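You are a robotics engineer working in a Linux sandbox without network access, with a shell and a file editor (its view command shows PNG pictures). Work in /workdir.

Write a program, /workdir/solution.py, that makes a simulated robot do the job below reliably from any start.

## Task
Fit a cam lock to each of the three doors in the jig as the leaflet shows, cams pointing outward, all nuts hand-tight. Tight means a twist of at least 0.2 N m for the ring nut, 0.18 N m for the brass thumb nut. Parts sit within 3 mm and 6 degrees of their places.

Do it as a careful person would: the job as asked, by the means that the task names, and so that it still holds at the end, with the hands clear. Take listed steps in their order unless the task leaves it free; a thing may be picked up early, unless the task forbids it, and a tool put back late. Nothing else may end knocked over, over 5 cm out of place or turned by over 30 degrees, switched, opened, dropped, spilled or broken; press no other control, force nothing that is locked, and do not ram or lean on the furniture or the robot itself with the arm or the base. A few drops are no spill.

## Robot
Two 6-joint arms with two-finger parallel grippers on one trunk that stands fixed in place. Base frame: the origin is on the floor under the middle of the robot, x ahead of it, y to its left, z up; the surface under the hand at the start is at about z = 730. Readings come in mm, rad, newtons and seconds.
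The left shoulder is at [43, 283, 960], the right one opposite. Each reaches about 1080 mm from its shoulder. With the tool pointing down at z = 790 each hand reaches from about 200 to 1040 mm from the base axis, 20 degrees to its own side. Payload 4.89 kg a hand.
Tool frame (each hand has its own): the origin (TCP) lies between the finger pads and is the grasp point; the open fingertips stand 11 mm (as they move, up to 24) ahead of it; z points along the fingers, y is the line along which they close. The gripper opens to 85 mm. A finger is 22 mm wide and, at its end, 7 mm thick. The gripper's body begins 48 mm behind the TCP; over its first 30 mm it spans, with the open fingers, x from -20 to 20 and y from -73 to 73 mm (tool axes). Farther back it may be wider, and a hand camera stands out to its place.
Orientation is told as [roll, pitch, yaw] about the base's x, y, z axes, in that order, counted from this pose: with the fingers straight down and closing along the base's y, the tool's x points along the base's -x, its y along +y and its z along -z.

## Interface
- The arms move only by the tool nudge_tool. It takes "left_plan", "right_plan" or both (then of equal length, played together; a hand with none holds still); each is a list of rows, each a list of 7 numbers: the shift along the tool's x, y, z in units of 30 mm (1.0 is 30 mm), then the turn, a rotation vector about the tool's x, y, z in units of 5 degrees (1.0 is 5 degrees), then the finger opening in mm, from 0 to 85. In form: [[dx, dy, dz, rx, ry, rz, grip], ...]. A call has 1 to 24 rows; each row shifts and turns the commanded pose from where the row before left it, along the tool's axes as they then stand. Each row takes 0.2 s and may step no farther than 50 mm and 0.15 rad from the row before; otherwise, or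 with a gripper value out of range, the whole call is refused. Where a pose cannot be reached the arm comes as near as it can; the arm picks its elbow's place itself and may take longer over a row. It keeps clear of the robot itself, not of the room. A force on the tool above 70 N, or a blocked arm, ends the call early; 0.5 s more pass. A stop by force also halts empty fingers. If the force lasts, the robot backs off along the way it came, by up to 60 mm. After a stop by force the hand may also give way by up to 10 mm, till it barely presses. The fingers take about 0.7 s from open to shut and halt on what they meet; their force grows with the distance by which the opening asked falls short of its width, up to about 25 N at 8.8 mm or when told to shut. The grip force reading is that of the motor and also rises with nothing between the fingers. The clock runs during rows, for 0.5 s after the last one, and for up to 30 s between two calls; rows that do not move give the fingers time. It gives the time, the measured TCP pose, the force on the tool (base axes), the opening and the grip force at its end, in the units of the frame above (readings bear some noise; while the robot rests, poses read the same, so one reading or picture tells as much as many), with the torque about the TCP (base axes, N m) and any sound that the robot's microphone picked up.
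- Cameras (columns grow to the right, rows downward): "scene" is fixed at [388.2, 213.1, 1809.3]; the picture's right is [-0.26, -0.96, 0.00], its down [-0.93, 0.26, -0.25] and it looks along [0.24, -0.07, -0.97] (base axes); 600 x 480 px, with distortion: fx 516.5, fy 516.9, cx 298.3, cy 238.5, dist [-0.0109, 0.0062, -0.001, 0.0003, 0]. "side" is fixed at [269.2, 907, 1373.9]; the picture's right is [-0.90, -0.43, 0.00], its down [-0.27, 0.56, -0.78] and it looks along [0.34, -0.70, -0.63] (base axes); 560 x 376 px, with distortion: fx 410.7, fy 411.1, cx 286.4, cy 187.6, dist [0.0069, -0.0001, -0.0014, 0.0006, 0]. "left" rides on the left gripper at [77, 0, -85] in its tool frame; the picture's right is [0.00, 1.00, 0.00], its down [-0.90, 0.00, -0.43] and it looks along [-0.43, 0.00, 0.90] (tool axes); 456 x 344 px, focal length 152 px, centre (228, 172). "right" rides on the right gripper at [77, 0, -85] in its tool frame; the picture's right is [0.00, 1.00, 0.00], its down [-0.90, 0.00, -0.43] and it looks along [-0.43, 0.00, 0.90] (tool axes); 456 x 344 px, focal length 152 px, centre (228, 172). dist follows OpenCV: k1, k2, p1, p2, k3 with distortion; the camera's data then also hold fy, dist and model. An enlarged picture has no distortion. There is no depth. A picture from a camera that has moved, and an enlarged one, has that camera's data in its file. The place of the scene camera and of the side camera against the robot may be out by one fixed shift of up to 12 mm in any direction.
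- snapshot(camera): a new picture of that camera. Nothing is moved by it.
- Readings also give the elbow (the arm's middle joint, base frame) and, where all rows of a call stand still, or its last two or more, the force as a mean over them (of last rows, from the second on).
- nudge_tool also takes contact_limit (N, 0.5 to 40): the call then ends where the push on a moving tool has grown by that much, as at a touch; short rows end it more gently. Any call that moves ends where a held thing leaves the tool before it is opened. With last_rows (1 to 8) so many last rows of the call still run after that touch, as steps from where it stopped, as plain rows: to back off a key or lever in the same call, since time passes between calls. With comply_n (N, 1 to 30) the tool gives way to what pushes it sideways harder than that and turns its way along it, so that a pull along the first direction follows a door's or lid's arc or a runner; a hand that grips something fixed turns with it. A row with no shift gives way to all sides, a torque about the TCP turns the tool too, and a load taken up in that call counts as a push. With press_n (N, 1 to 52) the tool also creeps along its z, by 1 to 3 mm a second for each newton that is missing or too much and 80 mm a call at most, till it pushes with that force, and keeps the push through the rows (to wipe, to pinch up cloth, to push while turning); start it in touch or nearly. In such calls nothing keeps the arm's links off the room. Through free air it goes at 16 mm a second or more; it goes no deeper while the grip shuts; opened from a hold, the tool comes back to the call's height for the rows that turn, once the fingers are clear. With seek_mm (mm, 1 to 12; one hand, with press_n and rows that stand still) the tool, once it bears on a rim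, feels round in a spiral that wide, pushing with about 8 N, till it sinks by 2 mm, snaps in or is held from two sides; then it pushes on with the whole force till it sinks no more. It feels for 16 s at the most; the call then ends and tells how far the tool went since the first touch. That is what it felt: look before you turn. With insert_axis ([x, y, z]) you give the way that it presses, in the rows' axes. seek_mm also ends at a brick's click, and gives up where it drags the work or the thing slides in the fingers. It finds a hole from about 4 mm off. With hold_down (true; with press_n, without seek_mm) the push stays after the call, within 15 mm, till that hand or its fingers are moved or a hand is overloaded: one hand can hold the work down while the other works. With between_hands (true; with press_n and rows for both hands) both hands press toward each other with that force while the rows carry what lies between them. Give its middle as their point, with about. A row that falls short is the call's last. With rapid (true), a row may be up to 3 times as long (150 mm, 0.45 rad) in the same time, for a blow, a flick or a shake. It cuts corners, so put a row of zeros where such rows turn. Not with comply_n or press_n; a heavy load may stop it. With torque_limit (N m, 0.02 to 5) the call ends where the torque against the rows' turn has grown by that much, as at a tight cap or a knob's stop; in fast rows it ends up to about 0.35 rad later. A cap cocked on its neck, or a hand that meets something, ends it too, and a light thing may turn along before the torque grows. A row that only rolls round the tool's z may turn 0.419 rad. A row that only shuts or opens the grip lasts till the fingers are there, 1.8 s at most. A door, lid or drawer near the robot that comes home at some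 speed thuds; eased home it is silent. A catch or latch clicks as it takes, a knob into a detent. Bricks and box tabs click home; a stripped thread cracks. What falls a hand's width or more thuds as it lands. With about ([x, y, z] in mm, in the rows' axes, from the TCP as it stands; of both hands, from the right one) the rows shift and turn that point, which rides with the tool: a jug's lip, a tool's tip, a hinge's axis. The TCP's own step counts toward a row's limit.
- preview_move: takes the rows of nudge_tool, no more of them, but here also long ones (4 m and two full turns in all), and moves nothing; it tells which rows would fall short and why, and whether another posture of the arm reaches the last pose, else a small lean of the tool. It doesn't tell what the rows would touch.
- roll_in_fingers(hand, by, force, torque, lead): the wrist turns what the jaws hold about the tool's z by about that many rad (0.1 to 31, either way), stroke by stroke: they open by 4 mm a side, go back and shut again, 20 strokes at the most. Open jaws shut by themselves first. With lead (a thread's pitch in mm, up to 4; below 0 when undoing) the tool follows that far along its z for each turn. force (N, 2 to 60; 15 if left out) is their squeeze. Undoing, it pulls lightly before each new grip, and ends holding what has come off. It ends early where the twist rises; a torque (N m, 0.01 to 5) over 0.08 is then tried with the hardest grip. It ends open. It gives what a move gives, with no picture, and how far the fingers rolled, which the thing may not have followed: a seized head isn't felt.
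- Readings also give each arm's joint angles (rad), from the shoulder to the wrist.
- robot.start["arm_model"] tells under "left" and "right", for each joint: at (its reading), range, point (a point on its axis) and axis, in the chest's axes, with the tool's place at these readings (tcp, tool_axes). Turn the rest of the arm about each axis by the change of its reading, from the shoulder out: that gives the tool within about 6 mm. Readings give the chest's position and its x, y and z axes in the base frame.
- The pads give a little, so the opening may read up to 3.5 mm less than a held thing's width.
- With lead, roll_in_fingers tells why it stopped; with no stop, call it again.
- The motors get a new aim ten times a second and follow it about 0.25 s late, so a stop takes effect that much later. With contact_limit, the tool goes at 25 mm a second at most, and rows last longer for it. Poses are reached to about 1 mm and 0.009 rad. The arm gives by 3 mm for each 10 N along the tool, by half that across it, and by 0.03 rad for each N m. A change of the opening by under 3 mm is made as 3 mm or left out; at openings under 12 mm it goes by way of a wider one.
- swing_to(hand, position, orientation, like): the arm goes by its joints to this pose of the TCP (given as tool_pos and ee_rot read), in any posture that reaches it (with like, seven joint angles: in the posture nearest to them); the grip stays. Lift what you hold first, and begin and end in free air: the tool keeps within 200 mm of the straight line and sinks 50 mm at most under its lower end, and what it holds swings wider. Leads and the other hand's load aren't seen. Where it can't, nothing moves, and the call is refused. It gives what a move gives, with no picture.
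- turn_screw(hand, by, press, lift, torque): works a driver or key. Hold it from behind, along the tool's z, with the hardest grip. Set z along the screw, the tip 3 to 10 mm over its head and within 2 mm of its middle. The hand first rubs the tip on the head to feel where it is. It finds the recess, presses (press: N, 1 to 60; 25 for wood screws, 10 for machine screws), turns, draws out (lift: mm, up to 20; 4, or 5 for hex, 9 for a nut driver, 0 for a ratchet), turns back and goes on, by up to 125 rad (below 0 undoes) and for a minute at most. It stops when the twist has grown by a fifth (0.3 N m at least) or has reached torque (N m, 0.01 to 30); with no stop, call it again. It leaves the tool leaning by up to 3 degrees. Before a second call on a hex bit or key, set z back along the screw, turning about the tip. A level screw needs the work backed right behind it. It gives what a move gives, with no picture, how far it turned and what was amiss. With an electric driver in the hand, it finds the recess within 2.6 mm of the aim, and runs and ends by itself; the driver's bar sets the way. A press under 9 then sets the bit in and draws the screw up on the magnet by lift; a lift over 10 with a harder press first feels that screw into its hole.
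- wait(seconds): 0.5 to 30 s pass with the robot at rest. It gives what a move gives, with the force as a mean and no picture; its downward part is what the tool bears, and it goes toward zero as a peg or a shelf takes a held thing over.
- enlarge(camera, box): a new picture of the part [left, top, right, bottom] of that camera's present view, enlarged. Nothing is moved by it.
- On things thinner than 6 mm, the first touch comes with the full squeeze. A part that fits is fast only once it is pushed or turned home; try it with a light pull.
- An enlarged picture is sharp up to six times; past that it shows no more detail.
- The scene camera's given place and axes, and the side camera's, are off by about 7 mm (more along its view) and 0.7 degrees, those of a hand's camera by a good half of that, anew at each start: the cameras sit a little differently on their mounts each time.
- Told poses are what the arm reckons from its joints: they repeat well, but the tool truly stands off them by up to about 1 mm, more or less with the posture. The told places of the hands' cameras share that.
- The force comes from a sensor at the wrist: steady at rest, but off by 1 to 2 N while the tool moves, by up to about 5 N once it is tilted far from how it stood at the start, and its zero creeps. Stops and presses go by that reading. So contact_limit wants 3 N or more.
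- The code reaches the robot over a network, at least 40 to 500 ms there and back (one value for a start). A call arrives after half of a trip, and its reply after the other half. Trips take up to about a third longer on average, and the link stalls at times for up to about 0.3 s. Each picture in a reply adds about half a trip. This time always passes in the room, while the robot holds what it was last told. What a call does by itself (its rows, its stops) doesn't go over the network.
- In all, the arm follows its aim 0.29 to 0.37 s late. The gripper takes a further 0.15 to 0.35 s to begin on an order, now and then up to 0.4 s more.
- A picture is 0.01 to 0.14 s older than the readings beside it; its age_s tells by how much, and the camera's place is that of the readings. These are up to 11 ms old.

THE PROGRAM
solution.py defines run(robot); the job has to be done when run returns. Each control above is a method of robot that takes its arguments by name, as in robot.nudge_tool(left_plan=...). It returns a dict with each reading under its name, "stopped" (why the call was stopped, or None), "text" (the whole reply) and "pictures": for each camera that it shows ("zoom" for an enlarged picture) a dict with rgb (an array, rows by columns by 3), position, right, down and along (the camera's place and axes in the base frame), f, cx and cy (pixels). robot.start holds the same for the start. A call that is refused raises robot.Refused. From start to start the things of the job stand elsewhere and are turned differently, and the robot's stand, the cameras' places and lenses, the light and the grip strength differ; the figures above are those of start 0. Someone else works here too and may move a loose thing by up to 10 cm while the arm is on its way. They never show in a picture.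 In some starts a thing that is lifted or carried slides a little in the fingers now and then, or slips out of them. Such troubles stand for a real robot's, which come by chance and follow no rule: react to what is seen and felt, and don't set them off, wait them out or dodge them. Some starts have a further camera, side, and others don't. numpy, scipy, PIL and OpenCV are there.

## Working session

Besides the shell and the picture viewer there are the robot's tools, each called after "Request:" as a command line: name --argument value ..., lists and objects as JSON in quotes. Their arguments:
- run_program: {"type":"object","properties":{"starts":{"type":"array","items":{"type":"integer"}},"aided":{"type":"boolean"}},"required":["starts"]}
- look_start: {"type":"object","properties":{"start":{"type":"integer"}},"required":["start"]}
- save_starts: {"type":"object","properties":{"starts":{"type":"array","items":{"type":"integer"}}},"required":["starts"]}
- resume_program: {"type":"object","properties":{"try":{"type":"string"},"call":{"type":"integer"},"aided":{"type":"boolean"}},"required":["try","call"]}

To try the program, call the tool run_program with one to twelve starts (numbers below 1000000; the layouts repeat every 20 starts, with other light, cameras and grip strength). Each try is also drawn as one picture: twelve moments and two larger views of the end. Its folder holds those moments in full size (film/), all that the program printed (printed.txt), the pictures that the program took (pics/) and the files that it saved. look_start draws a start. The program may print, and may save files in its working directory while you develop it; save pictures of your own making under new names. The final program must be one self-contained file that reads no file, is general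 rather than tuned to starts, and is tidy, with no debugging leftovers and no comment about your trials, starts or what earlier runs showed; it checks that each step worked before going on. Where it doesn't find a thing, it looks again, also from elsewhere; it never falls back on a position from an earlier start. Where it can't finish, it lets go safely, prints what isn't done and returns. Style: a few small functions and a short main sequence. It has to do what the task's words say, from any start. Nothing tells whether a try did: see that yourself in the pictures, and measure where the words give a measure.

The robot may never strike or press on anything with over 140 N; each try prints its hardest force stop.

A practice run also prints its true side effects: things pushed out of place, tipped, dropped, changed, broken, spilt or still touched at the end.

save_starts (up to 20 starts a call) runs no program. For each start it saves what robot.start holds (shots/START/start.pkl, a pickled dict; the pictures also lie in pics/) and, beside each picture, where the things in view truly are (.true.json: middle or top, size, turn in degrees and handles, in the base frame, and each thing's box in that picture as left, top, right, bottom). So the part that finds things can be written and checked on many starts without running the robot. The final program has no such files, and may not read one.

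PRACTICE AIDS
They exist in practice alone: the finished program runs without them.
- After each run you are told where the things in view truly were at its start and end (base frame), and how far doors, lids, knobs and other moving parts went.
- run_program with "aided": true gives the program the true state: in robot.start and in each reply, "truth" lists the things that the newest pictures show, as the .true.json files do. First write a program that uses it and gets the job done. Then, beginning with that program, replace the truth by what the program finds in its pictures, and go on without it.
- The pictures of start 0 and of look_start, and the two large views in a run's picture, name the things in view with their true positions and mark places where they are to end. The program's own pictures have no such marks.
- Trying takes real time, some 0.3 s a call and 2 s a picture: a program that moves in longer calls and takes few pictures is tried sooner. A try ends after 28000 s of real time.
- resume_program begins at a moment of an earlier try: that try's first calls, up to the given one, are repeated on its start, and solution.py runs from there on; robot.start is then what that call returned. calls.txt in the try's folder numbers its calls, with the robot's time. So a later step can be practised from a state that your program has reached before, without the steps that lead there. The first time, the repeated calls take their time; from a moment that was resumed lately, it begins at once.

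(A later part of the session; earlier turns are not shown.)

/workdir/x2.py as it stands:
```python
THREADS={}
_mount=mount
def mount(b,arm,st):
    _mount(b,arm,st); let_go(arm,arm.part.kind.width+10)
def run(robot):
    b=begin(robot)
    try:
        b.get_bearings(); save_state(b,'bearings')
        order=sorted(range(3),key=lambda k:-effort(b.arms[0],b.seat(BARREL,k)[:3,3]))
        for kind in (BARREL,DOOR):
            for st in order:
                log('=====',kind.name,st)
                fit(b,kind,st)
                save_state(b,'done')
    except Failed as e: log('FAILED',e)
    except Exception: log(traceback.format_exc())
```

View /workdir/tmp/m.png

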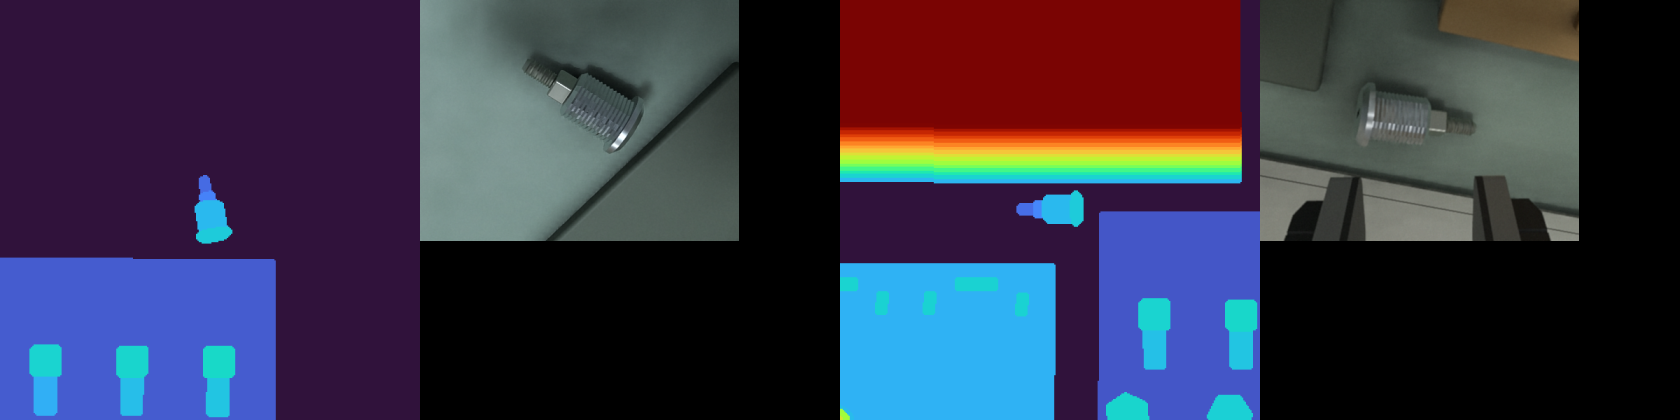

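```bash
cd /workdir && wc -l src/*.py dev.py x2.py && cat src/a_head.py src/b_cam.py src/c_vision.py
```

```text
   85 src/a_head.py
   39 src/b_cam.py
  270 src/c_vision.py
  144 src/d_arm.py
  104 src/e_parts.py
  261 src/f_bench.py
  120 src/g_grasp.py
  102 src/h_fit.py
   60 src/i_main.py
   73 dev.py
   16 x2.py
 1274 total
"""Fit a cam lock to each of the three doors in the jig, in the order of the leaflet.

Lengths are in mm and poses are 4 x 4 matrices in the base frame.
"""
import copy
import functools
import itertools
from dataclasses import dataclass

import cv2
import numpy as np
from scipy import ndimage
from scipy.spatial import ConvexHull
from scipy.spatial.transform import Rotation

DEG = np.pi / 180
UP = np.array([0., 0., 1.])


class Failed(Exception):
    """A step did not work."""


# ---------------------------------------------------------------- geometry

def shift(x=0., y=0., z=0.):
    pose = np.eye(4)
    pose[:3, 3] = x, y, z
    return pose


def turn(x=0., y=0., z=0.):
    pose = np.eye(4)
    pose[:3, :3] = Rotation.from_rotvec([x, y, z]).as_matrix()
    return pose


def frame(origin, z, x):
    """The pose at origin with this z axis and its x axis as near to x as it can be."""
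    z = unit(z)
    y = unit(np.cross(z, x))
    pose = np.eye(4)
    pose[:3] = np.c_[np.cross(y, z), y, z, origin]
    return pose


def mean_pose(poses):
    mean = np.mean(poses, 0)
    return frame(mean[:3, 3], mean[:3, 2], mean[:3, 0])


def unit(v):
    return v / np.maximum(np.linalg.norm(v, axis=-1, keepdims=True), 1e-9)


def apply(pose, points):
    return np.asarray(points, float) @ pose[:3, :3].T + pose[:3, 3]


def inverse(pose):
    return np.linalg.inv(pose)


def rotation_vector(pose):
    return Rotation.from_matrix(pose[:3, :3]).as_rotvec()


def tilt(pose):
    return np.arccos(np.clip(pose[2, 2], -1, 1))


def yaw(pose):
    return np.arctan2(pose[1, 0], pose[0, 0])


def wrap(angle, period=2 * np.pi):
    return (angle + period / 2) % period - period / 2


def heading(angle):
    return np.array([np.cos(angle), np.sin(angle), 0.])


def distance(a, b):
    return np.linalg.norm(np.subtract(a, b), axis=-1)


# ---------------------------------------------------------------- cameras

def blur(image, sigma):
    return cv2.GaussianBlur(image.astype(np.float32), (0, 0), sigma)


def picture_pose(picture):
    return frame(picture['position'], np.array(picture['along']), np.array(picture['right']))


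class Camera:
    """A fixed camera, or the one on an arm's hand. fix corrects its told pose."""

    def __init__(self, robot, name, arm=None):
        self.robot, self.name, self.arm, self.fix = robot, name, arm, np.eye(4)
        picture = robot.start['pictures'][name]
        self.f, self.centre = picture['f'], np.array([picture['cx'], picture['cy']])
        self.size = np.array(picture['rgb'].shape[1::-1])
        self.mounts = []
        self.told(picture)

    @property
    def carrier(self):
        return self.arm.tool if self.arm else np.eye(4)

    def told(self, picture):
        """The told pose of a picture, steadied by the arm's own reading."""
        self.mounts.append(inverse(self.carrier) @ picture_pose(picture))
        return self.carrier @ mean_pose([self.mounts[-1], mean_pose(self.mounts)])

    def look(self, point, radius):
        """An enlarged view of what lies within radius of the point."""
        seen = apply(inverse(self.carrier @ mean_pose(self.mounts) @ self.fix), point)
        half = self.size / self.size[1] * np.clip(radius * self.f / seen[2], self.size[1] / 12, self.size[1] / 2 - 1)
        middle = np.clip(seen[:2] / seen[2] * self.f + self.centre, half, self.size - half)
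        box = [int(round(x)) for x in (*(middle - half), *(middle + half))]
        return View(self.robot.enlarge(camera=self.name, box=box)['pictures']['zoom'], self)


class View:
    """A picture, its edges and the camera that took it."""

    OPPONENT = np.array([[.33, .34, .33], [1., -1., 0.], [-.5, -.5, 1.]], np.float32)

    def __init__(self, picture, camera):
        self.camera, self.told, self.rgb = camera, camera.told(picture), picture['rgb']
        self.f, self.centre = picture['f'], np.array([picture['cx'], picture['cy']]) - .5
        self.blinds = camera.arm.blinds() if camera.arm else []
        down, right = np.gradient(blur(self.rgb @ self.OPPONENT.T, 1.1), axis=(0, 1))
        self.edges = ((right + 1j * down) ** 2).sum(2).astype(np.complex64)     # edge directions, doubled
        self.floor = max(4 * np.median(np.sqrt(np.abs(self.edges))), 1.)

    @property
    def pose(self):
        return self.told @ self.camera.fix

    def pixels(self, seen):
        return seen[..., :2] / seen[..., 2:] * self.f + self.centre

    def project(self, points):
        return self.pixels(apply(inverse(self.pose), points))

    def ray(self, pixels):
        flat = (np.asarray(pixels) - self.centre) / self.f
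        return unit(np.concatenate([flat, np.ones_like(flat[..., :1])], -1) @ self.pose[:3, :3].T)

    def on_plane(self, pixels, z):
        eye, ray = self.pose[:3, 3], self.ray(pixels)
        return eye + ray * (z - eye[2]) / ray[..., 2:]

    def scale(self, point):
        """mm per pixel at the point."""
        return apply(inverse(self.pose), point)[2] / self.f

    def inside(self, pixels, margin=3):
        return ((pixels > margin) & (pixels < np.array(self.rgb.shape[1::-1]) - margin)).all(-1)

    def outline(self, shape, seen, shown):
        """Pixels and edge normals (complex) of the shown points of a shape at the pose seen by the camera."""
        points = apply(seen, shape.points[shown])
        pixels = self.pixels(points)
        along = (self.pixels(points + shape.tangents[shown] @ seen[:3, :3].T * .1) - pixels) @ [1, 1j]
        length = np.abs(along) + 1e-9
        return pixels, 1j * along / length, shape.lengths[shown] * length * points[:, 2] / self.f * 10

    def match(self, shape, seen, reach, others=()):
        """For each visible point of the shape, the picture's edge that suits it best within reach."""
        pose = self.pose @ seen
        shown = np.flatnonzero(shape.visible(inverse(seen)[:3, 3]))
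        for planes in (*self.blinds, *others):
            shown = shown[~hidden(apply(pose, shape.points[shown]), self.pose[:3, 3], planes)]
        pixels, normals, lengths = self.outline(shape, seen, shown)
        keep = self.inside(pixels)
        shown, pixels, normals, lengths = shown[keep], pixels[keep], normals[keep], lengths[keep]
        scale = apply(seen, shape.points[shown])[:, 2] / self.f
        reach = max(reach * self.f / apply(seen, shape.middle)[2], 1.5)
        offsets = np.linspace(-reach - 1, reach + 1, 2 * int(reach + 2) + 1)
        line = (pixels @ [1, 1j])[:, None] + normals[:, None] * offsets
        edges = ndimage.map_coordinates(self.edges, [line.imag, line.real], order=1, mode='nearest')
        agree = (edges * normals[:, None].conj() ** 2).real
        size = np.sqrt(np.maximum(agree, 0))
        before, at, after = size[:, :-2], size[:, 1:-1], size[:, 2:]
        merit = at / (at + self.floor) * (agree / (np.abs(edges) + 1e-6))[:, 1:-1] ** 4 * (at >= before) * (at >= after)
        peak = offsets[1:-1] + np.diff(offsets)[0] * (after - before) / np.maximum(4 * at - 2 * before - 2 * after, 1e-6)
        near = np.exp(-(peak / reach) ** 2)
        best = np.arange(len(shown)), (merit * near * (at + 1e-6) ** .15).argmax(1)
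        normals = np.c_[normals.real, normals.imag]
        return Match(shape.points[shown], pixels + normals * peak[best][:, None] * (merit[best] > 0)[:, None],
                     normals * scale[:, None], lengths, merit[best], (merit * near)[best])

    def sharp_edges(self, least=0.):
        size = np.sqrt(np.abs(self.edges))
        sharp = np.maximum(size - .7 * blur(size, 2.5) - least * self.floor, 0)
        return sharp / (sharp + self.floor / 2), np.angle(self.edges)

    def responses(self, scale, cell):
        """Maps of how well the picture shows a sharp edge in each of 12 directions, a cell to the pixel."""
        strength, angle = self.sharp_edges()
        maps = []
        for k in range(12):
            answer = blur(strength * np.exp(4 * (np.cos(angle - k * np.pi / 6) - 1)), .7 * cell / scale)
            answer = cv2.resize(answer, None, fx=scale / cell, fy=scale / cell, interpolation=cv2.INTER_AREA)
            maps.append(answer - .7 * blur(answer, 3))
        return np.array(maps)

    def crowding(self, point):
        """A map of where edges of many directions crowd together, as on a small part near the point."""
        (strength, angle), scale = self.sharp_edges(.25), self.scale(point)
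        every, *one_way = (blur(strength * share, 7 / scale) for share in (1, np.cos(angle), np.sin(angle)))
        return (every - np.hypot(*one_way)) / scale

    def spots(self, point):
        """The places at the point's height where a small part may lie."""
        crowd = self.crowding(point)
        peaks = np.argwhere((crowd == ndimage.maximum_filter(crowd, int(16 / self.scale(point)))) & (crowd > .17))
        return self.on_plane(peaks[:, ::-1], point[2])

    def colours(self):
        """Hue in degrees and saturation of each pixel."""
        return cv2.split(cv2.cvtColor(blur(self.rgb, .7) / 255, cv2.COLOR_RGB2HSV))[:2]

    def colours_at(self, point, radius):
        rows, columns = np.indices(self.rgb.shape[:2])
        near = distance(np.dstack([columns, rows]), self.project(point)) < radius / self.scale(point)
        return [channel[near] for channel in self.colours()]

    def blobs(self, hue, within, saturation, z):
        """Area and middle of each patch of a colour, taken to lie at the height z."""
        hues, saturations = self.colours()
        mask = (np.abs(wrap(hues - hue, 360)) < within) & (saturations > saturation)
        _, _, stats, middles = cv2.connectedComponentsWithStats(ndimage.binary_opening(mask).astype(np.uint8))
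        return [(area * self.scale(point) ** 2, point) for area, point in zip(stats[1:, 4], self.on_plane(middles[1:], z))]


@dataclass
class Match:
    points: np.ndarray
    pixels: np.ndarray
    normals: np.ndarray
    lengths: np.ndarray
    merit: np.ndarray
    support: np.ndarray


# ---------------------------------------------------------------- shapes and their poses in pictures

def hidden(points, eye, planes):
    """Which points a convex solid, given by its planes, hides from the eye."""
    height = points @ planes[:, :3].T + planes[:, 3] + .05
    rate = (eye - points) @ planes[:, :3].T
    cross = -height / np.where(np.abs(rate) < 1e-9, 1e-9, rate)
    enter = np.where(rate < -1e-9, cross, 0).max(1, initial=0)
    return enter < np.where(rate >= -1e-9, cross, 1).min(1, initial=1)


def sphere(count):
    z = (2 * np.arange(count) + 1) / count - 1
    angle = np.arange(count) * np.pi * (3 - 5 ** .5)
    return np.c_[np.sqrt(1 - z * z) * np.cos(angle), np.sqrt(1 - z * z) * np.sin(angle), z]


def disc(radius, z, sides=32, flat=np.inf):
    angle = (np.arange(sides) + .5) * 2 * np.pi / sides
    return np.c_[np.clip(radius * np.cos(angle), -flat, flat), radius * np.sin(angle), np.full(sides, z)]


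def oblong(width, length, z, x=0., y=0.):
    return np.array([[x + a * width / 2, y + b * length / 2, z] for a, b in ((-1, -1), (1, -1), (1, 1), (-1, 1))])


def rounded(width, length, height, radius, y=0.):
    ball = np.vstack([disc(radius * np.cos(a) + .001, radius * np.sin(a), 12) for a in np.linspace(-90, 90, 7) * DEG])
    return [corner + ball for z in (radius, height - radius)
            for corner in oblong(width - 2 * radius, length - 2 * radius, z, y=y)]


class Shape:
    """Points on the edges of a thing made of convex solids, with closed lines on its top or bottom faces."""

    EYES = sphere(400)

    def __init__(self, solids, tops=(), bottoms=(), spacing=1.):
        edges, self.solids, self.corners, self.cache = [], [], [np.vstack(solid) for solid in solids], {}
        for corners in self.corners:
            hull = ConvexHull(corners)
            self.solids.append(np.unique(hull.equations.round(6), axis=0))
            for face, k in itertools.product(range(len(hull.simplices)), range(3)):
                normals = hull.equations[[face, hull.neighbors[face, k]], :3]
                if face < hull.neighbors[face, k] and normals[0] @ normals[1] < .9999:
                    edges.append((*corners[np.delete(hull.simplices[face], k)], *normals, normals[0] @ normals[1] < .8))
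        for lines, normal in ((tops, UP), (bottoms, -UP)):
            edges += [(a, b, normal, normal, True) for line in lines for a, b in zip(line, np.roll(line, 1, 0))]
        rows = []
        for a, b, left, right, crease in edges:
            count = int(np.ceil(distance(a, b) / spacing))
            rows += [(a + (b - a) * (k + .5) / count, unit(b - a), distance(a, b) / count, left, right, crease)
                     for k in range(count)]
        self.points, self.tangents, self.lengths, self.left, self.right, self.crease = map(np.array, zip(*rows))
        self.middle = (self.points.min(0) + self.points.max(0)) / 2
        self.radius = distance(self.points, self.middle).max()

    def visible(self, eye):
        left, right = (((eye - self.points) * normals).sum(1) > 0 for normals in (self.left, self.right))
        shown = np.where(self.crease, left | right, left ^ right)
        for planes in self.solids:
            shown[shown] = ~hidden(self.points[shown], eye, planes)
        return shown

    def roughly_visible(self, eye):
        k = (self.EYES @ (eye - self.middle)).argmax()
        if k not in self.cache:
            self.cache[k] = np.flatnonzero(self.visible(self.middle + self.EYES[k] * 1000))
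        return self.cache[k]

    def planes(self, pose):
        return [planes @ inverse(pose) for planes in self.solids]


def search(shape, views, turns, centre, extent, cell=1., count=6):
    """The best few poses of a shape among these turns, with its middle within extent of centre."""
    places = np.array(list(itertools.product(*[np.arange(-e, e + .01, cell) for e in extent]))) + centre
    poses = [shift(*centre) @ rotation @ shift(*-shape.middle) for rotation in turns]
    total = np.zeros((len(turns), len(places)), np.float32)
    for view in views:
        scale = view.scale(centre)
        offsets = np.rint((view.project(places) - view.project(centre)) * scale / cell).astype(int)
        low, span = offsets.min(0), np.ptp(offsets, axis=0) + 1
        pad = int(np.abs(offsets).max()) + 2
        maps = np.pad(view.responses(scale, cell), ((0, 0), (pad, pad), (pad, pad)))
        windows = np.lib.stride_tricks.sliding_window_view(maps, span[::-1], axis=(1, 2))
        camera = inverse(view.pose)
        for row, pose in zip(total, poses):
            seen = camera @ pose
            pixels, normals, lengths = view.outline(shape, seen, shape.roughly_visible(-seen[:3, 3] @ seen[:3, :3]))
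            keep = view.inside(pixels)
            x, y = (np.rint((pixels[keep] + .5) * scale / cell - .5).astype(int) + pad + low).T
            direction = np.rint(np.angle(normals[keep]) * 12 / np.pi).astype(int) % 12
            _, same, counts = np.unique(np.ravel_multi_index((direction, y, x), maps.shape), False, True, True)
            weights = np.minimum(lengths[keep], cell / counts[same])        # edges that coincide count once
            answer = np.tensordot(weights.astype(np.float32), windows[direction, y, x], 1)
            row += answer[offsets[:, 1] - low[1], offsets[:, 0] - low[0]] / np.sqrt(weights.sum() + lengths[~keep].sum())
    found = []
    for k in np.argsort(-total.max(1)):
        pose = shift(*places[total[k].argmax()] - centre) @ poses[k]
        if all(pose[:3, 2] @ other[:3, 2] < .97 or distance(pose[:3, 3], other[:3, 3]) > 3 * cell for other in found):
            found.append(pose)
        if len(found) == count:
            break
    return found


def align(shape, views, seen, spread, reaches, others=()):
    """The numbers x, expected within spread of zero, at which the poses seen(x) lay the shape on the views' edges."""
    x, spread = np.zeros(len(spread)), np.array(spread, float)
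    for reach in reaches:
        matches = [view.match(shape, pose, reach, others) for view, pose in zip(views, seen(x))]
        weight = np.concatenate([match.lengths * match.merit for match in matches]) / .6 ** 2

        def misfit(x):
            return np.concatenate([((view.pixels(apply(pose, match.points)) - match.pixels) * match.normals).sum(1)
                                   for view, pose, match in zip(views, seen(x), matches)])
        errors = misfit(x)
        slopes = np.array([(misfit(x + step) - errors) / 1e-4 for step in np.eye(len(x)) * 1e-4]).T
        change = np.zeros(len(x))
        for _ in range(4):
            trust = weight / (1 + ((errors + slopes @ change) / (reach / 3)) ** 2)
            change = -np.linalg.solve(slopes.T * trust @ slopes + np.diag(spread ** -2),
                                      slopes.T * trust @ errors + x / spread ** 2)
        x += change
    return x


def refine(shape, views, pose, spread=(4, 4, 4, .2, .2, .3), reaches=(2, 1.5, 1, .7, .5, .4), others=(), axes=None):
    """The pose near this one that suits the views best. spread: likely shifts and turns, in axes or else its own."""
    axes = pose if axes is None else axes
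    pivot = frame(apply(pose, shape.middle), axes[:3, 2], axes[:3, 0])
    cameras, rest = [inverse(view.pose) for view in views], inverse(pivot) @ pose

    def moved(x):
        return pivot @ shift(*x[:3]) @ turn(*x[3:]) @ rest
    return moved(align(shape, views, lambda x: cameras @ moved(x), spread, reaches, others))


def support(shape, views, pose, others=(), reach=.4):
    """The share of the shape's visible edges that the views bear out."""
    matches = [view.match(shape, inverse(view.pose) @ pose, reach, others) for view in views]
    return sum(match.lengths @ match.support for match in matches) / (sum(match.lengths.sum() for match in matches) + 5)
```

```bash
cd /workdir && cat src/d_arm.py src/e_parts.py
```

```text
# ---------------------------------------------------------------- arms

SIDE_WALL, BACK_WALL = -550, 1040       # y and x that the arms keep clear of


def fingertip(opening):
    """How far the fingertips stand ahead of the TCP."""
    return np.sqrt(57.5 ** 2 - (opening / 2 - 5.5) ** 2) - 33


def block(low, high, spacing):
    """Points all over the faces of a box."""
    axes = [np.linspace(a, b, int(np.ceil((b - a) / spacing)) + 1) for a, b in zip(low, high)]
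    points = np.stack(np.meshgrid(*axes), -1).reshape(-1, 3)
    return points[((points == low) | (points == high)).any(1)]


PALM = np.vstack([block((-22, -68, -95), (22, 68, -46), 7), block((-44, -44, -300), (44, 44, -72), 11),
                  block((44, -22, -125), (102, 22, -64), 7)])


@functools.lru_cache(None)
def hand_points(opening, width):
    """Points on the hand, in the tool frame, with the room that its fingers sweep in closing on this width."""
    tip = fingertip(width)
    finger = np.vstack([block((-11, width / 2 + 2, tip - 32), (11, opening / 2 + 7, tip), 2.5),
                        block((-8, opening / 2 + 7, tip - 32), (8, opening / 2 + 13, tip - 7), 3),
                        block((-20, width / 2, -48), (20, opening / 2 + 32, tip - 32), 6)])
    return np.vstack([finger, finger * [1, -1, 1], PALM])


class Arm:
    """One arm with its gripper and hand camera. Moves are reckoned from the measured pose."""

    def __init__(self, robot, side):
        self.robot, self.side, self.reply, self.grip = robot, side, robot.start, 85.
        self.sign = 1 if side == 'left' else -1
        self.shoulder = robot.start['arm_model'][side]['point'][0] + np.array(robot.start['chest position'])
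        self.camera = Camera(robot, side, self)
        self.parking = self.hand(self.shoulder + ([200, 190, 40] if side == 'left' else [250, 30, 40]))
        self.part, self.held = None, None       # the part in its fingers, and its pose in the tool frame

    def read(self, name):
        return np.array(self.reply[f'{self.side}_{name}'])

    @property
    def tool(self):
        pose = shift(*self.read('tool_pos'))
        pose[:3, :3] = Rotation.from_euler('xyz', self.read('ee_rot')).as_matrix() @ np.diag([-1., 1., -1.])
        return pose

    @property
    def width(self):
        return float(self.read('gripper_width'))

    def blinds(self):
        """The planes of the finger pads, which hide things from the camera."""
        half, tip = self.width / 2, fingertip(min(self.width, 85))
        pads = [block((-11, half + .3, tip - 38), (11, half + 7.5, tip), 99) * [1, side, 1] for side in (1, -1)]
        return [ConvexHull(apply(self.tool, pad)).equations for pad in pads]

    def body(self, pose, opening, width):
        """Points on the hand and the wrist with the tool at pose."""
        inner = self.wrist(pose[:3, 3], pose[:3, 2])[1]
        return np.vstack([apply(pose, hand_points(opening, width)), inner + 80 * sphere(60)])

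    def wrist(self, point, z):
        """The middles of the two wrist joints, and the axis of the shoulder, elbow and inner wrist joint."""
        outer = point - 242 * z
        out = (outer - self.shoulder)[:2]
        bearing = np.arctan2(out[1], out[0]) + self.sign * np.arcsin(133.3 / max(np.linalg.norm(out), 140))
        across = heading(bearing + np.pi / 2)
        return outer, outer - 100 * unit(np.cross(z, across)), across

    def hand(self, point, z=-UP, roll=0.):
        """The tool pose at point with the fingers along z and the last joint at roll."""
        outer, inner, _ = self.wrist(np.array(point, float), unit(z))
        return frame(point, z, inner - outer) @ turn(z=roll)

    def over(self, point, offset, z=-UP, roll=0.):
        """The tool pose from which the point lies at offset."""
        pose = self.hand(point, z, roll)
        for _ in range(3):
            pose = self.hand(point - pose[:3, :3] @ offset, z, roll)
        return pose

    def roll(self, pose):
        return yaw(inverse(self.hand(pose[:3, 3], pose[:3, 2])) @ pose)

    def stretch(self, pose):
        _, inner, across = self.wrist(pose[:3, 3], pose[:3, 2])
        return np.linalg.norm(np.cross(inner - self.shoulder, across))

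    def reaches(self, pose):
        _, inner, across = self.wrist(pose[:3, 3], pose[:3, 2])
        forearm = inner + 127 * self.sign * across
        return (250 < self.stretch(pose) < 800 and abs(self.roll(pose)) < 168 * DEG
                and abs(across @ pose[:3, 2]) < np.sin(72 * DEG) and forearm[1] > SIDE_WALL + 70)

    def path(self, start, goal, step=45.):
        """Poses along a straight line, with the last joint kept within its range."""
        rolls = self.roll(start), self.roll(goal)
        swing = np.hypot(np.arccos(np.clip(start[:3, 2] @ goal[:3, 2], -1, 1)), rolls[1] - rolls[0])
        count = int(max(distance(start[:3, 3], goal[:3, 3]) / step, swing / .14)) + 1
        while True:
            poses = [self.hand(start[:3, 3] * (1 - t) + goal[:3, 3] * t, start[:3, 2] * (1 - t) + goal[:3, 2] * t,
                               rolls[0] * (1 - t) + rolls[1] * t) for t in np.linspace(0, 1, count + 1)]
            if all(np.linalg.norm(rotation_vector(inverse(a) @ b)) < .148 for a, b in zip(poses, poses[1:])):
                return poses[1:]
            count += 1

    def play(self, poses, rest=0, **how):
        """Go through the poses. Gives the reason for an early stop, or None."""
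        steps = [inverse(a) @ b for a, b in zip([self.tool] + poses, poses)] + [np.eye(4)] * rest
        rows = [np.r_[step[:3, 3] / 30, rotation_vector(step) / (5 * DEG), self.grip].tolist() for step in steps]
        for first in range(0, len(rows), 24):
            self.reply = self.robot.nudge_tool(**{f'{self.side}_plan': rows[first:first + 24]}, **how)
            if self.reply['stopped']:
                break
        return self.reply['stopped']

    def move(self, *goals, step=45., rest=2, **how):
        poses = [pose for start, goal in zip((self.tool,) + goals, goals) for pose in self.path(start, goal, step)]
        return self.play(poses, rest, **how)

    def go(self, *goals, **how):
        """Move through free air."""
        stopped = self.move(*goals, **how)
        if stopped or distance(self.tool[:3, 3], goals[-1][:3, 3]) > 8:
            raise Failed(f'the {self.side} arm did not get there: {stopped or "out of reach"}')

    def settle(self, goal, within=.25):
        """Make up for the small error that a move leaves."""
        for _ in range(4):
            error = inverse(self.tool) @ goal
            if np.linalg.norm(error[:3, 3]) < within and np.linalg.norm(rotation_vector(error)) < .006:
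                break
            self.go(goal)

        self.grip = float(np.clip(opening, 0, 85))
        self.play([], rest=3)


# ---------------------------------------------------------------- the things of the job

def turns(tilts, step, spins=(0,)):
    """Turns that tip the z axis by these angles to all sides, step apart, each with these spins (degrees)."""
    return [turn(*heading(side) * tip * DEG) @ turn(z=spin * DEG) for tip in tilts for spin in spins
            for side in np.linspace(0, 2 * np.pi, int(360 * np.sin(tip * DEG) / step) + 1, endpoint=False)]


def level(spins):
    return turns([0], 1, spins)


@dataclass(eq=False)
class Kind:
    """A kind of part. Its frame lies in its foot, with z up and x across the faces by which it is gripped."""
    name: str
    shape: Shape
    turns: list         # the ways it may lie
    width: float        # between the gripped faces
    period: int         # degrees between equal grips about its axis
    tips: float         # height of the fingertips over its foot
    symmetry: int       # degrees between the ways in which it fits its seat
    seat: tuple         # its place in the frame of a pocket
    near: float         # the least support in close views
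    far: float          # the least support in a view from afar


BARREL = Kind('lock barrel', Shape([[disc(9, 0), disc(11.5, 2), disc(11.5, 4)],
                                    [disc(9, 4, flat=8), disc(9, 23.5, flat=8), disc(7.5, 25, flat=6.5)],
                                    [oblong(7.5, 7.5, 25), oblong(7.5, 7.5, 32)],
                                    [disc(2.9, 32, 16), disc(2.9, 42.5, 16), disc(2, 44, 16)]]),
              level(range(0, 180, 15)) + turns([18, 35, 52, 67, 83, 98], 9), 16, 180, 7, 180, (0, 0, -4), .26, .28)
DOOR = Kind('door', Shape([[oblong(58, 120, 0), oblong(58, 120, 10)]],
                          tops=[disc(9.35, 10, flat=8.35) - [0, 36, 0]], spacing=2.),
            level(range(0, 360, 4)), 58, 180, 2, 360, (0, 36, 0), .35, .3)
RING = Kind('ring nut', Shape([[disc(15, 0, 6), disc(15, 9, 6)]], tops=[disc(9.45, 9)], bottoms=[disc(9.45, 0)]),
            turns([0, 15, 30, 45], 15, range(0, 60, 12)), 26, 60, 2, 15, (0, 0, 10), .32, .43)
CAM = Kind('cam', Shape([rounded(20, 20, 8, 2.1), rounded(13.7, 30, 3, 1.4, y=-22.6)],
                        tops=[oblong(8.6, 8.6, 8), oblong(12.2, 27, 3.01, y=-23.6)], bottoms=[oblong(8.6, 8.6, 0)]),
           level(range(0, 360, 6)), 20, 180, .5, 360, (0, 0, 21), .33, .46)
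THUMB = Kind('thumb nut', Shape([[disc(12.2, 0), disc(13, 12)]], tops=[disc(3.3, 12, 16)], bottoms=[disc(3.3, 0, 16)]),
             turns([0, 15, 30, 45, 60, 75, 90], 15), 26, 15, 2.5, 15, (0, 0, 29), .32, .3)

STATIONS = (-100., 0., 100.)
JIG = Shape([], tops=[line for x in STATIONS for line in (oblong(30, 30, .5, x, 22), oblong(50, 8, .5, x, -72),
                                                          disc(13.2, 0) + [x, -36, 0])], spacing=2.)
JIG_BLOCKS = ([oblong(310, 156, 0)] + [oblong(28, 7, 5, x, 64) for x in STATIONS]
              + [oblong(6, 14, 5, x + a, b) for x in STATIONS for a in (-33, 33) for b in (-50, 50)])
MAT = Shape([], tops=[oblong(240, 200, 0)], spacing=4.)
LEAFLET = Shape([], tops=[oblong(420, 297, 0, y=148.5)], spacing=6.)


@dataclass(eq=False)
class Part:
    kind: Kind
    pose: np.ndarray
    hue: float = None       # of a door

    @property
    def middle(self):
        return apply(self.pose, self.kind.shape.middle)

    @property
    def points(self):
        return apply(self.pose, self.kind.shape.points)

    @property
    def planes(self):
        return self.kind.shape.planes(self.pose)


def best_fit(shape, views, guesses, others=(), reach=.4, **how):
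    """The best of the refined guesses, and its support."""
    poses = [refine(shape, views, guess, others=others, **how) for guess in guesses]
    return max(((pose, support(shape, views, pose, others, reach)) for pose in poses), key=lambda fit: fit[1])


def locate(kind, views, centre, extent, others=()):
    """The part of this kind that close views show near centre, or None."""
    cell = 2. if kind is DOOR else 1.4
    pose, backing = best_fit(kind.shape, views, search(kind.shape, views, kind.turns, centre, extent, cell, 8), others,
                             reaches=(2 * cell, 1.5 * cell, 1, .7, .5, .4))
    if kind is BARREL:
        pose, backing = best_fit(kind.shape, views, [pose @ spin for spin in level(range(0, 180, 30))], others,
                                 reaches=(1, .7, .5, .4))
    return Part(kind, pose) if backing > kind.near else None


def recognise(kind, view, spot):
    """The part of this kind that a view from afar shows at the spot, and its support."""
    hues, saturations = view.colours_at(spot, 10)
    brass, steel = np.mean((np.abs(hues - 45) < 15) & (saturations > .5)), np.mean(saturations < .3)
    if (brass if kind is THUMB else steel) < .3:
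        return None, 0.
    extent, crowd, fits = min(.8 * kind.shape.radius, 20), view.crowding(spot), []
    for guess in search(kind.shape, [view], kind.turns, spot, (extent, extent, 0), count=12 if kind is BARREL else 6):
        pose, backing = best_fit(kind.shape, [view], [guess], reach=.6, spread=(3, 3, 3, .1, .1, .3), reaches=(2.5, 2, 1.5, 1, .7))
        if kind is BARREL:
            axis = view.project(apply(pose, np.outer([5, 15, 25, 35], UP)))
            backing = np.sqrt(backing * np.clip(ndimage.map_coordinates(crowd, axis.T[::-1], order=1), 0, .45).mean())
        fits.append((Part(kind, pose), backing))
    return max(fits, key=lambda fit: fit[1])
```

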